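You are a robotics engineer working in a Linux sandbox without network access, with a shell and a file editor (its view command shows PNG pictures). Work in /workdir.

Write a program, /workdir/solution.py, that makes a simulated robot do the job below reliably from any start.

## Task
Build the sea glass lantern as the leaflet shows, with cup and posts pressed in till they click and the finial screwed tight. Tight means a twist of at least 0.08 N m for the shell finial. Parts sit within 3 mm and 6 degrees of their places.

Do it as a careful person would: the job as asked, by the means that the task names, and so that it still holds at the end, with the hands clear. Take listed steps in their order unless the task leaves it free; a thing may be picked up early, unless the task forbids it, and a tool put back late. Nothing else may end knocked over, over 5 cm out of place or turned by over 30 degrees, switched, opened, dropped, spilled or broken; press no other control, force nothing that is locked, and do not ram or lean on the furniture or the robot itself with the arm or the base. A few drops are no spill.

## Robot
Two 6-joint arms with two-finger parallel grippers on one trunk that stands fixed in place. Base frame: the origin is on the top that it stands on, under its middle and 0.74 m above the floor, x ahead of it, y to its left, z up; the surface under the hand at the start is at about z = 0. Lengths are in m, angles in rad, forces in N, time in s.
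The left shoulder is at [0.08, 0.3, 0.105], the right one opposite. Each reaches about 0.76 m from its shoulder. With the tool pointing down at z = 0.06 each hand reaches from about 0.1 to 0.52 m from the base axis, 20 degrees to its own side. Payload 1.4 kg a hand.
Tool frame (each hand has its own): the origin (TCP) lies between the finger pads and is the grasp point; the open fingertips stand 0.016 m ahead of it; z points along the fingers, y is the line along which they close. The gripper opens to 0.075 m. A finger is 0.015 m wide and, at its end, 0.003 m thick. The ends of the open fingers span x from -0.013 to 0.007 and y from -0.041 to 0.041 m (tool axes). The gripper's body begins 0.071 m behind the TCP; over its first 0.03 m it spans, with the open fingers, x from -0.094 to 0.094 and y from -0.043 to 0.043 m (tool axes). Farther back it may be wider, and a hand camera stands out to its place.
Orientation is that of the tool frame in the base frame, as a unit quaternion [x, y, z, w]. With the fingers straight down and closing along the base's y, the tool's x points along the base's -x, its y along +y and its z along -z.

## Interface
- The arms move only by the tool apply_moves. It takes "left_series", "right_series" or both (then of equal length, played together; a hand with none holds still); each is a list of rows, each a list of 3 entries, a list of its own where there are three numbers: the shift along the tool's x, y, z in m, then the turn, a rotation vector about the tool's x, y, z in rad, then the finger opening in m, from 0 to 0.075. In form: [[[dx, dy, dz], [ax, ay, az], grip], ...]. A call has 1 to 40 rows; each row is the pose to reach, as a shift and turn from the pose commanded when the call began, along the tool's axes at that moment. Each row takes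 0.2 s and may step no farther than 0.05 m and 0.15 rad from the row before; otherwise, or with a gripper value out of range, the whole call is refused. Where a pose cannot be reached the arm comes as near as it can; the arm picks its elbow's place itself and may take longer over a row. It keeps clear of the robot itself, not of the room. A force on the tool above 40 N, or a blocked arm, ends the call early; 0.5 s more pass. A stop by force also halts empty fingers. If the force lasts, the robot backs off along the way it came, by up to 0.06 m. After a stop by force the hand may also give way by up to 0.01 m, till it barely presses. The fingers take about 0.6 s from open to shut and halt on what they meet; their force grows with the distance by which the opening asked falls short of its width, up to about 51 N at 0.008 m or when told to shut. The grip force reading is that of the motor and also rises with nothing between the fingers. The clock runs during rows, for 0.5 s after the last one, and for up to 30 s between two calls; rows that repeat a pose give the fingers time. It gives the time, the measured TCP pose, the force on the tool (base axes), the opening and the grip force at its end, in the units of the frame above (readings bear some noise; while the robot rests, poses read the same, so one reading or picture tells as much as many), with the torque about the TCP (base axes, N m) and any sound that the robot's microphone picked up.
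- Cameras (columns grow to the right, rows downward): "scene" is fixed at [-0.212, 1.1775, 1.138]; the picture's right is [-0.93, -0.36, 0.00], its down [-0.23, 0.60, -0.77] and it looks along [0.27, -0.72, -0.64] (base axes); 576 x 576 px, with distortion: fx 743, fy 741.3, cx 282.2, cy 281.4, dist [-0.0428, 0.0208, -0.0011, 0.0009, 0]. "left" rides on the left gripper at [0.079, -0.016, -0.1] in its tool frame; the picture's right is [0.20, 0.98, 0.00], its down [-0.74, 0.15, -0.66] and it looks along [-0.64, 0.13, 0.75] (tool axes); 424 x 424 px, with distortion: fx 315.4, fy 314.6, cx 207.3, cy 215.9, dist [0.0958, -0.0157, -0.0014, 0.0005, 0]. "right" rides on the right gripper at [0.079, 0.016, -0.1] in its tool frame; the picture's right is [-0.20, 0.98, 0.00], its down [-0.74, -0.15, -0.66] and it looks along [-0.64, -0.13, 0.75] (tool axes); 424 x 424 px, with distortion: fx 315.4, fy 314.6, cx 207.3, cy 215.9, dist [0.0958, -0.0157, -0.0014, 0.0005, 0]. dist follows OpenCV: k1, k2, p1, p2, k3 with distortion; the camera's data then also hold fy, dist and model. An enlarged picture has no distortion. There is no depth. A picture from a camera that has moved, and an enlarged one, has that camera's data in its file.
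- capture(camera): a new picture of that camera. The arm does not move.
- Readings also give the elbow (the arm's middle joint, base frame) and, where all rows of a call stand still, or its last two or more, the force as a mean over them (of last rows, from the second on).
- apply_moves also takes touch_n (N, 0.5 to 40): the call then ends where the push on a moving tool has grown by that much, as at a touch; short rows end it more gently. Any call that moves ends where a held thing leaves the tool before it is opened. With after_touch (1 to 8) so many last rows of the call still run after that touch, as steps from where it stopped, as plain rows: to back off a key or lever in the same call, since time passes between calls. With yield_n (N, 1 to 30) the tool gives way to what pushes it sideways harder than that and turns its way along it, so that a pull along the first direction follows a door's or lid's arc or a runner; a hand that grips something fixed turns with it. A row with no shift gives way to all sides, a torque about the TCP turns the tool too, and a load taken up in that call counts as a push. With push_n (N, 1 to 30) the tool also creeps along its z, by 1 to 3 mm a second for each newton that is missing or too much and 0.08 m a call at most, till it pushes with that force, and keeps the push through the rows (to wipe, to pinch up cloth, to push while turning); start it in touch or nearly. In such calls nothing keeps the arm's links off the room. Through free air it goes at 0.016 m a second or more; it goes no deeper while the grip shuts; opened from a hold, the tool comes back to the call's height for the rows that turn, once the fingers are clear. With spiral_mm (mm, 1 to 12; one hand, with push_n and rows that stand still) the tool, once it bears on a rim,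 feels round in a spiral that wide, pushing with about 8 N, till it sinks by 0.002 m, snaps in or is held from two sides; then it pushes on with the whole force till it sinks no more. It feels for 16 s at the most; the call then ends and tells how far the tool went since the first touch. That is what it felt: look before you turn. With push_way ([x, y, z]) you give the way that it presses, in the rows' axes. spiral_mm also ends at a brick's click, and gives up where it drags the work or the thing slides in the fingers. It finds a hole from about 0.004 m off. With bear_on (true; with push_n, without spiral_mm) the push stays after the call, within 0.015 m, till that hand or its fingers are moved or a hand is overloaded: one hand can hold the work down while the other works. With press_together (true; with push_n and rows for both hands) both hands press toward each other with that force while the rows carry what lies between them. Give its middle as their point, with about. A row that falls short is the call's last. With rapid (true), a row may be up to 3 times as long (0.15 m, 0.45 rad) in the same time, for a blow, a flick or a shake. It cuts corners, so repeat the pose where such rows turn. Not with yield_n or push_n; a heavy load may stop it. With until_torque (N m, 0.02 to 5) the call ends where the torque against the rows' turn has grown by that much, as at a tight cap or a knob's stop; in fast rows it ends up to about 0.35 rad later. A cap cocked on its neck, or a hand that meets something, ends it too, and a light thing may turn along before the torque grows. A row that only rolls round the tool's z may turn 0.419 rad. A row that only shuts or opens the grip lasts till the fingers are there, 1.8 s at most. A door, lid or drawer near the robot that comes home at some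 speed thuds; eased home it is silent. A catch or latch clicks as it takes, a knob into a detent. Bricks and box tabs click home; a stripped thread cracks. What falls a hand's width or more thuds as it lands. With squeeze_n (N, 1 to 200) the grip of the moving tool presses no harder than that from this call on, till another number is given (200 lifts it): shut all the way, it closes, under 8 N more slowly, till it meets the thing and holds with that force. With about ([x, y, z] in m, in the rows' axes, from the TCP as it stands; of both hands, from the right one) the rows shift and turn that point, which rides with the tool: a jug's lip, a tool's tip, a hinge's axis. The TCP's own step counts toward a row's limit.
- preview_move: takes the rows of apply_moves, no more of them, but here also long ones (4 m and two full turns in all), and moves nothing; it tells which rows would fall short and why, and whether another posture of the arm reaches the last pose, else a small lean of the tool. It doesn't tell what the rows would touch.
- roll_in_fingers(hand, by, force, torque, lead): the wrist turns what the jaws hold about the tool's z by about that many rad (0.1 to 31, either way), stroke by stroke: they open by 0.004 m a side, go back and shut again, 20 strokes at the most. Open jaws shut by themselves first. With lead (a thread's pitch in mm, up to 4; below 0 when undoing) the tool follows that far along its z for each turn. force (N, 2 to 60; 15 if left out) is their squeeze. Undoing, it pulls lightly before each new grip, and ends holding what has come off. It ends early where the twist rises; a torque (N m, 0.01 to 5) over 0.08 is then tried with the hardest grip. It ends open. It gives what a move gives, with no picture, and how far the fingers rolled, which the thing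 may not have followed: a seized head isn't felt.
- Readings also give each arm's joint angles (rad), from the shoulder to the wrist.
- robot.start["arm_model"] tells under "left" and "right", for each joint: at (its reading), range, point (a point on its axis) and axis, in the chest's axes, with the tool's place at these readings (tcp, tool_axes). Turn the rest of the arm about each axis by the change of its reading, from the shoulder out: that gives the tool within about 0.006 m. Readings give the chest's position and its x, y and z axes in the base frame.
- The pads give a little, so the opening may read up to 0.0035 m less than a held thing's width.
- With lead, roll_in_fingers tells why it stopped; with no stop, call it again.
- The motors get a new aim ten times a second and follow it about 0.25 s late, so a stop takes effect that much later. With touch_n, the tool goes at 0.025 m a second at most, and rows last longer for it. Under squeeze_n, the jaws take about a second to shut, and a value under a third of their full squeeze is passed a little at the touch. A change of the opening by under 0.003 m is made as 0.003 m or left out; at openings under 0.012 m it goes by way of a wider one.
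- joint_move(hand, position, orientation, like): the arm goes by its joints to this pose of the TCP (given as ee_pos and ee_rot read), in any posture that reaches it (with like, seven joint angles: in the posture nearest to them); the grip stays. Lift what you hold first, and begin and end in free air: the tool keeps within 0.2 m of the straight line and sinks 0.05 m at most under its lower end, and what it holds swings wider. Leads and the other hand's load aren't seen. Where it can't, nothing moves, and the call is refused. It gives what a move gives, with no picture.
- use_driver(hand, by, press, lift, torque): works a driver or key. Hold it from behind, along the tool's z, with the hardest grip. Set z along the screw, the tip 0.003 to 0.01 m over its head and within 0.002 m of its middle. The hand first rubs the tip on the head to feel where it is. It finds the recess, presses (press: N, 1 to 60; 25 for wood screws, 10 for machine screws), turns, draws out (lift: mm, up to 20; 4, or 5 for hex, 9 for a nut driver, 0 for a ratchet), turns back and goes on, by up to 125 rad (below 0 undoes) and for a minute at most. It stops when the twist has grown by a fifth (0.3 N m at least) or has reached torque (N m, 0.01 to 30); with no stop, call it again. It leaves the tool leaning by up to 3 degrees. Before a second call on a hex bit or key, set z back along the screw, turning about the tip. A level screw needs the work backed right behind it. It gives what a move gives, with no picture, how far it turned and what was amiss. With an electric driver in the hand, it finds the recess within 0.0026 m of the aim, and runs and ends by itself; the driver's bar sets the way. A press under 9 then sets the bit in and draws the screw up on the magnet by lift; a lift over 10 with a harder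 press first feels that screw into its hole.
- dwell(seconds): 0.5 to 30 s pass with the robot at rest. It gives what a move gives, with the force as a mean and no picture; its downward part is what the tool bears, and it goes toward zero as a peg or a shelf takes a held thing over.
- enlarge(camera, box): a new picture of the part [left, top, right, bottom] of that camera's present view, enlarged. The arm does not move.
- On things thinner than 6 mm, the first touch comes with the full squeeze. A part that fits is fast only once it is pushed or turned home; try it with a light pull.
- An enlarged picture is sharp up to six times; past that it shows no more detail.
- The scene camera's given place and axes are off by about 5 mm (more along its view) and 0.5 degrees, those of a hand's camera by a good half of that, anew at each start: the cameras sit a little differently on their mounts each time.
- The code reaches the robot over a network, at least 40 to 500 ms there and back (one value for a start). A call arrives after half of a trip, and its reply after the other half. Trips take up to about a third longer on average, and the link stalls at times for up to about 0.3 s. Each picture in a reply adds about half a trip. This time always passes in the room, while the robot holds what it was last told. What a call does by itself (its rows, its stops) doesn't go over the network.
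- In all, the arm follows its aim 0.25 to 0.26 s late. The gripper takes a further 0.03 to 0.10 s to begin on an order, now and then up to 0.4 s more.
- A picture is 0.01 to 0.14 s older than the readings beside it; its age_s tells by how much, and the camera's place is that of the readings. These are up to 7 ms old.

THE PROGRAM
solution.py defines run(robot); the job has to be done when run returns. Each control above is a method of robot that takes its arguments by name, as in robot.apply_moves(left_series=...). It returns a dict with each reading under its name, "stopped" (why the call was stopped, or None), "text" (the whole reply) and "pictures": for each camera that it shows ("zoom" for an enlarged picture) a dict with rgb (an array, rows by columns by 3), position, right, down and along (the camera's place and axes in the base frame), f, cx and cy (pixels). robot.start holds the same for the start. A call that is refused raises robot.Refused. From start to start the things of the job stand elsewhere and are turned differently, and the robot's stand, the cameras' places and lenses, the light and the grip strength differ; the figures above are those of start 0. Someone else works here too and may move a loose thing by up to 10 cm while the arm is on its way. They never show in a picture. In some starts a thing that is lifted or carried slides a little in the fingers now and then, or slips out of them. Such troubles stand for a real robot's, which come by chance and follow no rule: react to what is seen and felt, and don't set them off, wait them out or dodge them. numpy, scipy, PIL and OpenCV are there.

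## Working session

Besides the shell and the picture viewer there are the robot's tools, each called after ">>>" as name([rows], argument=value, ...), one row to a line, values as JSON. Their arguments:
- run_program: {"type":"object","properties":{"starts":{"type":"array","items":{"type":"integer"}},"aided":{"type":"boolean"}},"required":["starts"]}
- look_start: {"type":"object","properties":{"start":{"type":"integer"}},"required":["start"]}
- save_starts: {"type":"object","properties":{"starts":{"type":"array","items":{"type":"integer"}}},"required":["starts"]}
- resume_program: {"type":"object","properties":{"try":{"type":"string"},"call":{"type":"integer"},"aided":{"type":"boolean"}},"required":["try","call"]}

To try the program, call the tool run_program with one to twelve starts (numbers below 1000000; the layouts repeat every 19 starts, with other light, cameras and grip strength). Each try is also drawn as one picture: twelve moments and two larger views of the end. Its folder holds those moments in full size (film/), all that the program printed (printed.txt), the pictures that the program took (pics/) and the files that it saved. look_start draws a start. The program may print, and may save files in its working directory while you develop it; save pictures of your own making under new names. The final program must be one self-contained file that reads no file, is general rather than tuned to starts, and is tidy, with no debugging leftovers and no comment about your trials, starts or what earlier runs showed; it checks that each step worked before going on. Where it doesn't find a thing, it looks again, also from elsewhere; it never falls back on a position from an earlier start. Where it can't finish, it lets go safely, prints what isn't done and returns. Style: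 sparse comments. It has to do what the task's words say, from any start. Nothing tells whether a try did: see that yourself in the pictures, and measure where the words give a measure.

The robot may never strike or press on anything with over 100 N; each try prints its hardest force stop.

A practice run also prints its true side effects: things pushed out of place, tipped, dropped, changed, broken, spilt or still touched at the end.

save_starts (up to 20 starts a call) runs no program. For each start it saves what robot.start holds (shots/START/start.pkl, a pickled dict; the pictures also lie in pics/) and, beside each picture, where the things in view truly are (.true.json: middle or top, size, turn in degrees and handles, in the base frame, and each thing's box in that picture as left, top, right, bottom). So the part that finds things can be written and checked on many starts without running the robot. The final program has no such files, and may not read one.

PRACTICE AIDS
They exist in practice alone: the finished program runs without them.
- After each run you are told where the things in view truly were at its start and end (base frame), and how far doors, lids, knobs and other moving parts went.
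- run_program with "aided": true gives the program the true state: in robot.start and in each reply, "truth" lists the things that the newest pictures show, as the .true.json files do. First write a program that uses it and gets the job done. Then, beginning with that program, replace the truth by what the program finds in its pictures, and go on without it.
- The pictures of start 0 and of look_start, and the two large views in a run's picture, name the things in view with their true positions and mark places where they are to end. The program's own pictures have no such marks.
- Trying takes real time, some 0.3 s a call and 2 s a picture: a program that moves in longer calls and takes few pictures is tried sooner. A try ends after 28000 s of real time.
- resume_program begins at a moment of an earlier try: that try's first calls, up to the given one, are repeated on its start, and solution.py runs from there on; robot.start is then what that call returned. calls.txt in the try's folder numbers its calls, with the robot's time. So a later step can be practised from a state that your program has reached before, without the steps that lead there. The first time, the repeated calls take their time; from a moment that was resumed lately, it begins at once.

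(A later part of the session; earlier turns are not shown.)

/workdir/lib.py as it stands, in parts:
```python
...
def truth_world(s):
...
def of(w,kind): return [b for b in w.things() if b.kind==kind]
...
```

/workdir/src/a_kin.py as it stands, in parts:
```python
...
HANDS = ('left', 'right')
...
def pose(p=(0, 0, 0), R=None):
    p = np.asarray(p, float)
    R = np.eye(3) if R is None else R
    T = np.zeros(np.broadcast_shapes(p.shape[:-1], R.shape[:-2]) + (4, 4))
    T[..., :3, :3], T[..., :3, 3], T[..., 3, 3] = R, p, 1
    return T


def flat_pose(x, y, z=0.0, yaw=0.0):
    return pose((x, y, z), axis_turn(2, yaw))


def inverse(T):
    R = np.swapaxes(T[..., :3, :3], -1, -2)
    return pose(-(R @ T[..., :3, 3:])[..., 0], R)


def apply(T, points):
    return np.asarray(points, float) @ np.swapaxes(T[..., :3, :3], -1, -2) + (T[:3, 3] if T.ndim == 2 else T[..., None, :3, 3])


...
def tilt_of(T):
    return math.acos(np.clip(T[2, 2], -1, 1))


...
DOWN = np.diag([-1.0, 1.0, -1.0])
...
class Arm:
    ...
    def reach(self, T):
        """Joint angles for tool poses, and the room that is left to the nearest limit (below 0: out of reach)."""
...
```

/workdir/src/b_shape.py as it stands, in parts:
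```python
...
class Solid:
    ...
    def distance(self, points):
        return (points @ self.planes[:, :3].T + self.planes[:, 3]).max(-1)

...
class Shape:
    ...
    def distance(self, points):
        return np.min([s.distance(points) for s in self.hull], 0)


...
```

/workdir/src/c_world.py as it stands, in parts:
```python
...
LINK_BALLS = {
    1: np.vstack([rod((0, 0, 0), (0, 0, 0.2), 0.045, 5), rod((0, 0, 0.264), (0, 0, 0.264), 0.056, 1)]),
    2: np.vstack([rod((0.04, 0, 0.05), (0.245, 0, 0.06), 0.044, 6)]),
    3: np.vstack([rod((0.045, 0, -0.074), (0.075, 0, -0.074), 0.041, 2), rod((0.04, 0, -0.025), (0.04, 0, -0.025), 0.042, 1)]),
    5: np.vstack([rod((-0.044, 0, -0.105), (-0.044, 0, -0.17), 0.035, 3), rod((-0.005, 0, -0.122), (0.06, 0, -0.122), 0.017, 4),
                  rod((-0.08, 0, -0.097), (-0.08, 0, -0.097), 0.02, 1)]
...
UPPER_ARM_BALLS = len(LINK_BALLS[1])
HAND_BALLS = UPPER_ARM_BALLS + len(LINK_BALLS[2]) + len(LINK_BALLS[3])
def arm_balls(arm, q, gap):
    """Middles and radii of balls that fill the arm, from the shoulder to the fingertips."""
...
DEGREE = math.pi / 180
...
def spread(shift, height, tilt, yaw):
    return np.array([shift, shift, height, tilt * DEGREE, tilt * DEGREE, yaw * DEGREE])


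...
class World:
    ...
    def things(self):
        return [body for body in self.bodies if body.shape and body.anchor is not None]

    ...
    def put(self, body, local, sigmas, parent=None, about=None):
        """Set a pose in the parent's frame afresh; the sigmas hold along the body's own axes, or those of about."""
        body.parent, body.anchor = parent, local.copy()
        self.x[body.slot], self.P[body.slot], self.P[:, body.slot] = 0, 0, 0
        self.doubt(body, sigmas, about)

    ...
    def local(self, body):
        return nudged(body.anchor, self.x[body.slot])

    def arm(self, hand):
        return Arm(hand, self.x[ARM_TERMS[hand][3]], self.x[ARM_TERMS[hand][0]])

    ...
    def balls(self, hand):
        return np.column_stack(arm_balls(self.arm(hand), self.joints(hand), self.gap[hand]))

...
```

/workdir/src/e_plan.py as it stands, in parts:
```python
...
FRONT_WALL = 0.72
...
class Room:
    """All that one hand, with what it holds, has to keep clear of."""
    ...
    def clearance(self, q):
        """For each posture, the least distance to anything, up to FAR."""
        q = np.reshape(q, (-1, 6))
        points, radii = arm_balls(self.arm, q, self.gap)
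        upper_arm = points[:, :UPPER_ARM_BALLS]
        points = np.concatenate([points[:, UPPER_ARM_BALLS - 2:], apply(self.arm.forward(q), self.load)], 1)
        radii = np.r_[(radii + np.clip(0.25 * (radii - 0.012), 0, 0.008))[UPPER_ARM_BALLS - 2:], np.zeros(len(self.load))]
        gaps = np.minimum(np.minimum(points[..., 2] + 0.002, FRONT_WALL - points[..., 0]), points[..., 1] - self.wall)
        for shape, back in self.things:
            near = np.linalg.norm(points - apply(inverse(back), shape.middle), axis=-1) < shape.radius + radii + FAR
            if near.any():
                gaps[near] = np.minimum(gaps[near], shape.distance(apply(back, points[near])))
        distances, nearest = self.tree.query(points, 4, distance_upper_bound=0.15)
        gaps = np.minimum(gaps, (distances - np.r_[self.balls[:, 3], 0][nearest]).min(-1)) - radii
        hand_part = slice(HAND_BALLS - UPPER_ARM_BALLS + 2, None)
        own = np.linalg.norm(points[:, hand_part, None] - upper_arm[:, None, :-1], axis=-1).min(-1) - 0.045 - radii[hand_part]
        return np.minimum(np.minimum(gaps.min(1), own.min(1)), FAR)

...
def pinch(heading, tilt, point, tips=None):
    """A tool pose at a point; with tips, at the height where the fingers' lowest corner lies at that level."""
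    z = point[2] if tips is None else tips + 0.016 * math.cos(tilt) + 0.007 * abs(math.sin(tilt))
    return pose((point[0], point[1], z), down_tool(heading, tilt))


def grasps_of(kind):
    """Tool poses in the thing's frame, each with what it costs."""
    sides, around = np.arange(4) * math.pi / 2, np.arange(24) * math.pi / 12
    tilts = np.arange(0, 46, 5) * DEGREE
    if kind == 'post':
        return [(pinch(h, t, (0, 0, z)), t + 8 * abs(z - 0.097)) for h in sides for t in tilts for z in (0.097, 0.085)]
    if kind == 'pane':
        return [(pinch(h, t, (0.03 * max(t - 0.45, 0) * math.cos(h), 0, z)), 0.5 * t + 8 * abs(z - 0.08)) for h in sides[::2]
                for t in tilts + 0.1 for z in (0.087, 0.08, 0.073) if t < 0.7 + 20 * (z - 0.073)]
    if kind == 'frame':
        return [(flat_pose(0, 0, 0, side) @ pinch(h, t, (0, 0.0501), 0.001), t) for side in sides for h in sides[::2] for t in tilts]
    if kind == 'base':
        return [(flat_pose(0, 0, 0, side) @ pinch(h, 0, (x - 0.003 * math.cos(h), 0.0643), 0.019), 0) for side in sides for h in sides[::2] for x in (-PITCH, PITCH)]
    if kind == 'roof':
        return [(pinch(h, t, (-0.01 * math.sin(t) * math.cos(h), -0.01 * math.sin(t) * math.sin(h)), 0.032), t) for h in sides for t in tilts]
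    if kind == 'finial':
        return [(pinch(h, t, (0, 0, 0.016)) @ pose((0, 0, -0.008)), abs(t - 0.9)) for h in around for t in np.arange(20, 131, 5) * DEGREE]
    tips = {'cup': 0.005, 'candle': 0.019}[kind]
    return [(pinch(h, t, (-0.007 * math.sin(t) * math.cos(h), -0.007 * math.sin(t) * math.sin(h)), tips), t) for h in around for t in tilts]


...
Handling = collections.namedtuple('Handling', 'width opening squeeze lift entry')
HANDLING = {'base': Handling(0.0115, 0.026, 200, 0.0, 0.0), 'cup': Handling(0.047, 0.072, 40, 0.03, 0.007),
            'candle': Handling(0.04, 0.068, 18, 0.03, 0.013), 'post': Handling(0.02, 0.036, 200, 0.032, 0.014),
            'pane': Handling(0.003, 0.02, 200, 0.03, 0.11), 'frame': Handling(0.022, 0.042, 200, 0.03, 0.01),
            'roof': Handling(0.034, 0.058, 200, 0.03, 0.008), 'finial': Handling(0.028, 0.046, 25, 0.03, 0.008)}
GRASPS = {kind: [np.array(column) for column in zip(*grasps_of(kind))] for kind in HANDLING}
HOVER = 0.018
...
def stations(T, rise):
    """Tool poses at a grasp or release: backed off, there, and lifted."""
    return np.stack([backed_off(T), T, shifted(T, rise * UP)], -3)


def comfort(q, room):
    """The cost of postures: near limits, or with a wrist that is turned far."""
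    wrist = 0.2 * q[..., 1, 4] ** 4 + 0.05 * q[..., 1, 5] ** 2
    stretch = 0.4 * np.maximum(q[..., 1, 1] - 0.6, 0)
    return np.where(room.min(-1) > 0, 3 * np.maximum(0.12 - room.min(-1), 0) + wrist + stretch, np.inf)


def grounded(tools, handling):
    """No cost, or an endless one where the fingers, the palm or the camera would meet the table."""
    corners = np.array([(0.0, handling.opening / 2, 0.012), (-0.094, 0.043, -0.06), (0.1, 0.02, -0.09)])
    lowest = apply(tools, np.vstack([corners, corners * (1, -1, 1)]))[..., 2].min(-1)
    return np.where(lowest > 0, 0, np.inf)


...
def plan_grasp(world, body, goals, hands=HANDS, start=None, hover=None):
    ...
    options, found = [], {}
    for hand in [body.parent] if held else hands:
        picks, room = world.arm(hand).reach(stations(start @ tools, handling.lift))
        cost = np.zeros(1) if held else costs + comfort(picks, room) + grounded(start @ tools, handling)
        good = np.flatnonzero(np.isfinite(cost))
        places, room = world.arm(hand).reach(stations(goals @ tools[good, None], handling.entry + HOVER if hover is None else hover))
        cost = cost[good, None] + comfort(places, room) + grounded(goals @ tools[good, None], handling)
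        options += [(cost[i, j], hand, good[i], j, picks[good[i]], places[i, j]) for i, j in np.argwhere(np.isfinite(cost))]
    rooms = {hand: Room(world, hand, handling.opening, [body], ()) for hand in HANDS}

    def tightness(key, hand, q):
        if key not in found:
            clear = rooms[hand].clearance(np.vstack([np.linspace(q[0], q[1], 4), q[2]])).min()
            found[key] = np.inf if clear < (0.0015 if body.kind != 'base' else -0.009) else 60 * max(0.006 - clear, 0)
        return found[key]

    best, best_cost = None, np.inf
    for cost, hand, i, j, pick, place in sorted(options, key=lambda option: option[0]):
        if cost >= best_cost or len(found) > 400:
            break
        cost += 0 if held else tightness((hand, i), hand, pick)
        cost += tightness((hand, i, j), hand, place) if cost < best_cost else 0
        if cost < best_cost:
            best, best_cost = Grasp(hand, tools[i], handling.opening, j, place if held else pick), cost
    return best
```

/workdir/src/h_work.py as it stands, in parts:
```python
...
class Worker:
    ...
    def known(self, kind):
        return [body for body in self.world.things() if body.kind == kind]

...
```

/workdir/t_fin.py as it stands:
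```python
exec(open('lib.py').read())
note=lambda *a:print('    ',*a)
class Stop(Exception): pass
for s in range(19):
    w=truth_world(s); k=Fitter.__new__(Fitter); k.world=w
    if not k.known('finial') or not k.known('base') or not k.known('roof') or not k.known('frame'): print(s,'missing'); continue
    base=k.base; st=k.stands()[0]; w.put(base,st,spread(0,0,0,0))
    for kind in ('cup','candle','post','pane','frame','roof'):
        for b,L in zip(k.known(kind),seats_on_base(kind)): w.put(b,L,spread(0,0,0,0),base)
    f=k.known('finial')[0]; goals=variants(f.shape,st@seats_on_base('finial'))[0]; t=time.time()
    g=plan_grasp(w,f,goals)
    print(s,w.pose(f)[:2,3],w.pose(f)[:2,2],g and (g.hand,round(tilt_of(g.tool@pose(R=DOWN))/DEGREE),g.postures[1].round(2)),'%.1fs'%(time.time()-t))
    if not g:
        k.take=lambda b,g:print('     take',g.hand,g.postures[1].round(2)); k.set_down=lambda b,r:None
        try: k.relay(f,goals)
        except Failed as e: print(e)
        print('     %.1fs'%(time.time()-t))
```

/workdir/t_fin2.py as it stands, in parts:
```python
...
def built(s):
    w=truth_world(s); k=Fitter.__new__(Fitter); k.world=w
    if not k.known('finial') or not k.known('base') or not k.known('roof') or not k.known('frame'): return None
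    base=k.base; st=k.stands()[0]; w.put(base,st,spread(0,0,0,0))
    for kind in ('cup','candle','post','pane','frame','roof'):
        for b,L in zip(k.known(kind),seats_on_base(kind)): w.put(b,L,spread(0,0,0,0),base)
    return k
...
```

View /workdir/pics/v.png

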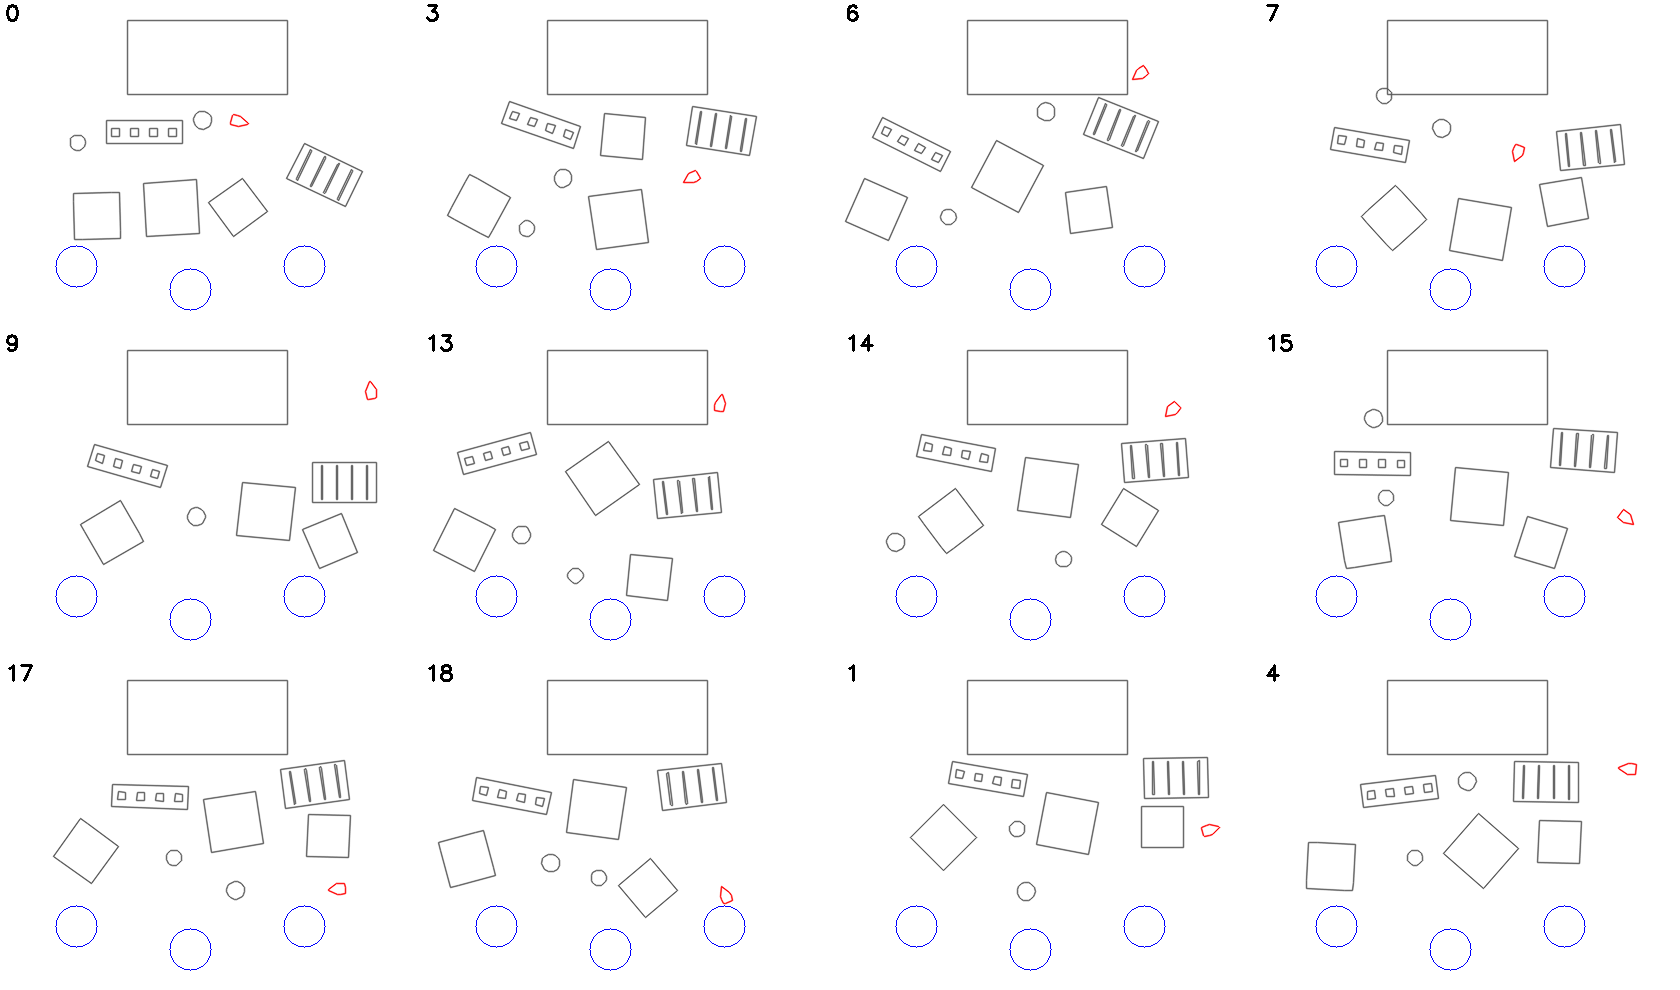

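```bash
cd /workdir && cat > t_fin3.py <<'EOF'
exec(open('t_fin2.py').read().split("if __name__")[0])
def terms(R,q,w):
    p,r=arm_balls(R.arm,q,R.gap); ua=p[:UPPER_ARM_BALLS]; r=r+np.clip(0.25*(r-0.012),0,0.008); o={}
    def m(name,g,first=UPPER_ARM_BALLS-2): g=(g-r)[first:]; o[name]=(round(g.min()*1000,1),int(g.argmin()+first))
    m('table',p[:,2]+.002); m('wall',np.minimum(FRONT_WALL-p[:,0],p[:,1]-R.wall))
    for b in w.things():
        if b.kind!='finial': m(b.kind,b.shape.distance(apply(inverse(w.pose(b)),p)))
    m('balls',(np.linalg.norm(p[:,None]-R.balls[:,:3],axis=2)-R.balls[:,3]).min(1))
    m('own',np.linalg.norm(p[:,None]-ua[:-1],axis=2).min(1)-.045,HAND_BALLS)
    return {k:v for k,v in o.items() if v[0]<3}
print(HAND_BALLS,HAND_BALLS+len(LINK_BALLS[5]))
for s in map(int,sys.argv[1:]):
    k=built(s); w=k.world; f=k.known('finial')[0]; tools,costs=GRASPS['finial']; H=HANDLING['finial']; a=w.arm('right'); R=Room(w,'right',H.opening,[f],())
    q,room=a.reach(stations(w.pose(f)@tools,0.03)); ok=np.flatnonzero((room.min(1)>0)&np.isfinite(grounded(w.pose(f)@tools,H)))
    c=[R.clearance(q[i]).min() for i in ok]
    for j in np.argsort(c)[::-1][:2]:
        i=ok[j]; print(s,round(tilt_of(tools[i]@pose(R=DOWN))/DEGREE),'roll %.2f'%(w.pose(f)@tools[i])[2,1],q[i,1].round(2),[terms(R,x,w) for x in q[i]])
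EOF
python3 t_fin3.py 0 1 3 6 9 13 17 18 | sed 's/np.float64//g'
```

```text
15 38
0 65 roll -0.26 [ 0.15  0.59  1.65  0.96  0.5  -2.02] [{}, {'table': ((0.1), 39)}, {}]
0 60 roll -0.26 [ 0.12  0.58  1.72  0.88  0.58 -2.02] [{}, {'table': ((-0.1), 39)}, {}]
1 110 roll -0.00 [-0.55  0.09  2.16  0.63 -0.24 -0.69] [{}, {}, {}]
1 115 roll -0.00 [-0.51  0.04  2.23  0.56 -0.3  -0.71] [{}, {}, {}]
3 95 roll -0.00 [ 0.46 -0.01  2.25  0.91  0.09  1.62] [{}, {}, {}]
3 100 roll -0.00 [0.4  0.   2.24 0.93 0.18 1.68] [{}, {}, {}]
6 70 roll -0.26 [ 0.17  0.59  1.64  0.54 -0.2   2.01] [{}, {'table': ((0.4), 39), 'pane block': ((0.3), 77), 'leaflet': ((-18.0), 111)}, {'leaflet': ((-9.0), 106)}]
6 65 roll -0.26 [ 0.19  0.59  1.69  0.46 -0.29  1.99] [{}, {'table': ((0.1), 39), 'pane block': ((-8.0), 77), 'leaflet': ((-19.7), 111)}, {'leaflet': ((-10.3), 106)}]
9 115 roll -0.26 [-0.26  0.91  0.99  0.74 -0.05  0.48] [{}, {'table': ((0.3), 42)}, {}]
9 120 roll -0.26 [-0.28  0.82  1.18  0.57 -0.    0.49] [{}, {'table': ((0.1), 42)}, {}]
13 105 roll 0.26 [-0.07  0.87  1.03  0.96  0.22 -0.17] [{}, {'table': ((0.8), 86), 'leaflet': ((2.6), 76)}, {}]
13 110 roll 0.26 [-0.06  0.77  1.22  0.78  0.2  -0.2 ] [{}, {'table': ((0.5), 86), 'leaflet': ((2.5), 70)}, {}]
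17 95 roll 0.26 [-0.39 -0.29  2.53  1.19 -0.04  2.01] [{}, {'table': ((1.5), 86)}, {}]
17 90 roll 0.26 [-0.3  -0.33  2.56  1.16 -0.1   1.93] [{}, {'table': ((1.9), 83), 'own': ((1.7), 33)}, {'own': ((-0.0), 77)}]
18 55 roll 0.26 [0.1  0.25 2.35 1.21 0.03 0.4 ] [{}, {'table': ((-0.2), 83), 'own': ((-17.8), 38)}, {'own': ((-17.6), 38)}]
18 100 roll 0.26 [-0.36 -0.57  2.65  1.12  0.31  0.75] [{'own': ((-7.7), 65)}, {'table': ((1.1), 86), 'own': ((-19.5), 38)}, {'own': ((-20.3), 38)}]
```

```bash
cd /workdir && python3 - <<'EOF'
def sub(f,a,b,n=1):
    s=open(f).read(); assert s.count(a)>=1,(f,a); s=s.replace(a,b) if n==0 else s.replace(a,b,n); open(f,'w').write(s)
f='src/e_plan.py'
sub(f,"""        return [(pinch(h, t, (0, 0, 0.016)) @ pose((0, 0, -0.008)), abs(t - 0.9)) for h in around for t in np.arange(20, 131, 5) * DEGREE]
""","""        return crosswise(0.017, (0.008, 0.004))
""")
sub(f,"def grasps_of(kind):",'''def crosswise(height, depths, headings=24):
    """Grasps across a thing's axis from all sides, with the fingertips that far past it."""
    return [(pinch(h, t, (0, 0, height)) @ flat_pose(0, 0, depth - 0.016, flip), 0.5 * abs(t - 1.0) + 60 * (depths[0] - depth))
            for h in np.arange(headings) * 2 * math.pi / headings for t in np.arange(20, 161, 5) * DEGREE
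            for depth in depths for flip in (0, math.pi)]


def grasps_of(kind):''')
sub(f,"Handling(0.028, 0.046, 25, 0.03, 0.008)","Handling(0.028, 0.042, 25, 0.03, 0.008)")
s=open(f).read(); i=s.index('def grounded('); j=s.index('    rooms = {hand: Room')
s=s[:i]+'''def rated(arm, tools, handling, rise):
    """Postures for the stations of tool poses, and their cost; it has no end where the hand would meet the table."""
    corners = np.array([(0.0, handling.opening / 2, 0.016), (-0.094, 0.043, -0.06), (0.1, 0.02, -0.09)])
    above = apply(tools, np.vstack([corners, corners * (1, -1, 1)]))[..., 2].min(-1) > 0.001
    q, cost = np.zeros(above.shape + (3, 6)), np.full(above.shape, np.inf)
    q[above], room = arm.reach(stations(tools[above], rise))
    cost[above] = comfort(q[above], room)
    return q, cost


def ease(world, kind, start, goals):
    """For each row of goals, the least cost of taking a thing from start to one of them, judged by reach alone."""
    handling, (tools, costs) = HANDLING[kind], GRASPS[kind]
    least = np.full(goals.shape[:-3], np.inf)
    for arm in map(world.arm, HANDS):
        cost = costs + rated(arm, start @ tools, handling, handling.lift)[1]
        good = np.argsort(cost)[:min(32, np.isfinite(cost).sum())]
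        if len(good):
            cost = cost[good] + rated(arm, goals[..., None, :, :] @ tools[good], handling, handling.entry + HOVER)[1]
            least = np.minimum(least, cost.min((-1, -2)))
    return least


def plan_grasp(world, body, goals, start=None, hover=None):
    """The best way to take the body from where it is and to leave it at one of the goals, or None."""
    handling, held = HANDLING[body.kind], body.parent in HANDS and start is None
    start = world.pose(body) if start is None else start
    tools, costs = (inverse(world.local(body))[None], 0) if held else GRASPS[body.kind]
    options, found = [], {}
    for hand in [body.parent] if held else HANDS:
        picks, cost = rated(world.arm(hand), start @ tools, handling, handling.lift)
        cost = np.zeros(1) if held else costs + cost
        good = np.flatnonzero(np.isfinite(cost))
        places, more = rated(world.arm(hand), goals @ tools[good, None], handling, handling.entry + HOVER if hover is None else hover)
        cost = cost[good, None] + more
        options += [(cost[i, j], hand, good[i], j, picks[good[i]], places[i, j]) for i, j in np.argwhere(np.isfinite(cost))]
'''+s[j:]
open(f,'w').write(s)
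sub(f,"len(found) > 400","len(found) > 600")
sub(f,"np.minimum(points[..., 2] + 0.002,","np.minimum(points[..., 2] + 0.003,")
sub('t_fin.py',"    w=truth_world(s); k=","    w=truth_world(s); w.put(of(w,'leaflet')[0],flat_pose(0.615,{6:.01,13:.01,0:-.09,9:-.075,4:-.11}.get(s,-0.045)),spread(0,0,0,0)); k=")
EOF
python3 t_fin.py
```

```text
0 [ 0.4467 -0.1087] [-0.2588 -0.9659] ('right', 50, array([0.27, 0.39, 1.88, 0.49, 0.59, 0.92])) 0.0s
1 [ 0.3086 -0.454 ] [ 0.2924 -0.9563] None 0.0s
     relay finial [ 0.2844 -0.3556  0.014 ] [0.7071 0.7071 0.    ]
     take right [-0.55  0.09  2.16  0.63 -0.23 -0.69]
     0.3s
2 [ 0.3109 -0.3211] [0.2756 0.9613] ('right', 60, array([ 0.38,  0.41,  1.98,  1.1 , -0.4 ,  0.84])) 0.0s
3 [ 0.3027 -0.2302] [-0.4848  0.8746] None 0.2s
     relay finial [ 0.2844 -0.2044  0.014 ] [ 0.7071 -0.7071  0.    ]
     take right [ 0.13  0.09  2.19  0.91  0.08 -1.19]
     0.9s
4 [ 0.4727 -0.4869] [0.1045 0.9945] ('right', 65, array([-0.13,  0.71,  1.44,  0.99, -0.44,  1.6 ])) 0.0s
5 missing
6 [ 0.5776 -0.304 ] [-0.5736  0.8192] ('right', 55, array([ 0.09,  0.58,  1.6 ,  0.43, -0.4 , -1.02])) 0.0s
7 [ 0.3765 -0.1839] [-0.9336  0.3584] None 0.1s
     relay finial [ 0.38  -0.202  0.014] [0. 1. 0.]
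     take right [ 0.25  0.54  1.62  1.14  0.1  -0.61]
     0.8s
8 [ 0.1329 -0.1953] [-0.9063  0.4226] ('right', 75, array([ 1.72, -0.33,  2.59,  1.02, -0.21,  0.97])) 0.0s
9 [ 0.5812 -0.4781] [0.9903 0.1392] None 0.0s
     relay finial [ 0.2444 -0.3956  0.014 ] [0.7071 0.7071 0.    ]
     take right [-0.26  0.92  0.98  0.75 -0.05  0.48]
     0.3s
10 [ 0.2644 -0.2457] [-0.1564  0.9877] ('right', 75, array([ 0.7 ,  0.07,  2.27,  0.95, -0.22,  1.01])) 0.0s
11 [ 0.1099 -0.2339] [ 0.9613 -0.2756] ('right', 60, array([ 0.14,  0.04,  2.48,  1.12,  0.21, -0.37])) 0.0s
12 [ 0.2828 -0.3564] [ 0.6018 -0.7986] ('right', 75, array([-0.46,  0.35,  1.93,  1.11,  0.11, -0.46])) 0.0s
13 [ 0.5483 -0.2852] [ 0.9848 -0.1736] None 0.0s
     relay finial [ 0.42  -0.318  0.014] [-0. -1.  0.]
     take right [ 0.02  0.93  0.89  1.07 -0.05 -0.19]
     0.2s
14 [ 0.5646 -0.3866] [-0.7071  0.7071] ('right', 60, array([-0.09,  0.68,  1.38,  0.68, -0.33, -0.63])) 0.0s
15 [ 0.2781 -0.4481] [-0.6428 -0.766 ] None 0.1s
     relay finial [ 0.3244 -0.3956  0.014 ] [0.7071 0.7071 0.    ]
     take right [-0.44  0.11  2.17  0.9  -0.09  1.31]
     1.0s
16 [ 0.1537 -0.3716] [0.9205 0.3907] ('right', 60, array([-0.07,  0.17,  2.33,  1.13, -0.23,  0.42])) 0.0s
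17 [ 0.1595 -0.4069] [-0.0698  0.9976] ('right', 55, array([-0.16, -0.41,  2.63,  1.03, -0.65, -1.29])) 0.1s
18 [ 0.1247 -0.3096] [0.9205 0.3907] None 0.1s
no arm can take the finial to its place
     2.2s
```

```bash
cd /workdir && ls && wc -l src/* && cat mk.sh
```

```text
__pycache__
b1.txt
b2.txt
cal005.pkl
dev.py
e1.pkl
e2.pkl
lib.py
mk.sh
mont.py
old
pics
pnp.pkl
poses.pkl
rel_a.pkl
rel_b.pkl
runs
shots
solution.py
src
start0
sv.py
t_a.py
t_base.py
t_bundle.py
t_bundle2.py
t_bundle3.py
t_cal.py
t_calls.py
t_dims.py
t_feas.py
t_fin.py
t_fin2.py
t_fin3.py
t_fric.py
t_fric2.py
t_grip.py
t_kin.py
t_kin2.py
t_lag.py
t_model.py
t_pnp.py
t_ref.py
t_rel.py
t_rep.py
t_rep6.py
t_replay.py
t_top.py
t_top2.py
t_z.py
tools_layouts.py
vw.py
   192 src/a_kin.py
   218 src/b_shape.py
   223 src/c_world.py
   208 src/d_see.py
   261 src/e_plan.py
   140 src/f_rig.py
   202 src/h_work.py
   191 src/i_build.py
    62 src/x_collect.py
    43 src/x_collect2.py
    20 src/x_collect3.py
    11 src/x_fric.py
    35 src/x_one.py
    40 src/x_pos.py
    36 src/x_rig.py
    19 src/x_seed.py
    18 src/x_settle.py
    13 src/x_two.py
    91 src/y_trace.py
  2023 total
#!/bin/sh
cd /workdir; cat src/[a-m]_*.py src/y_trace.py "$@" > solution.py; python3 -m py_compile solution.py
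```

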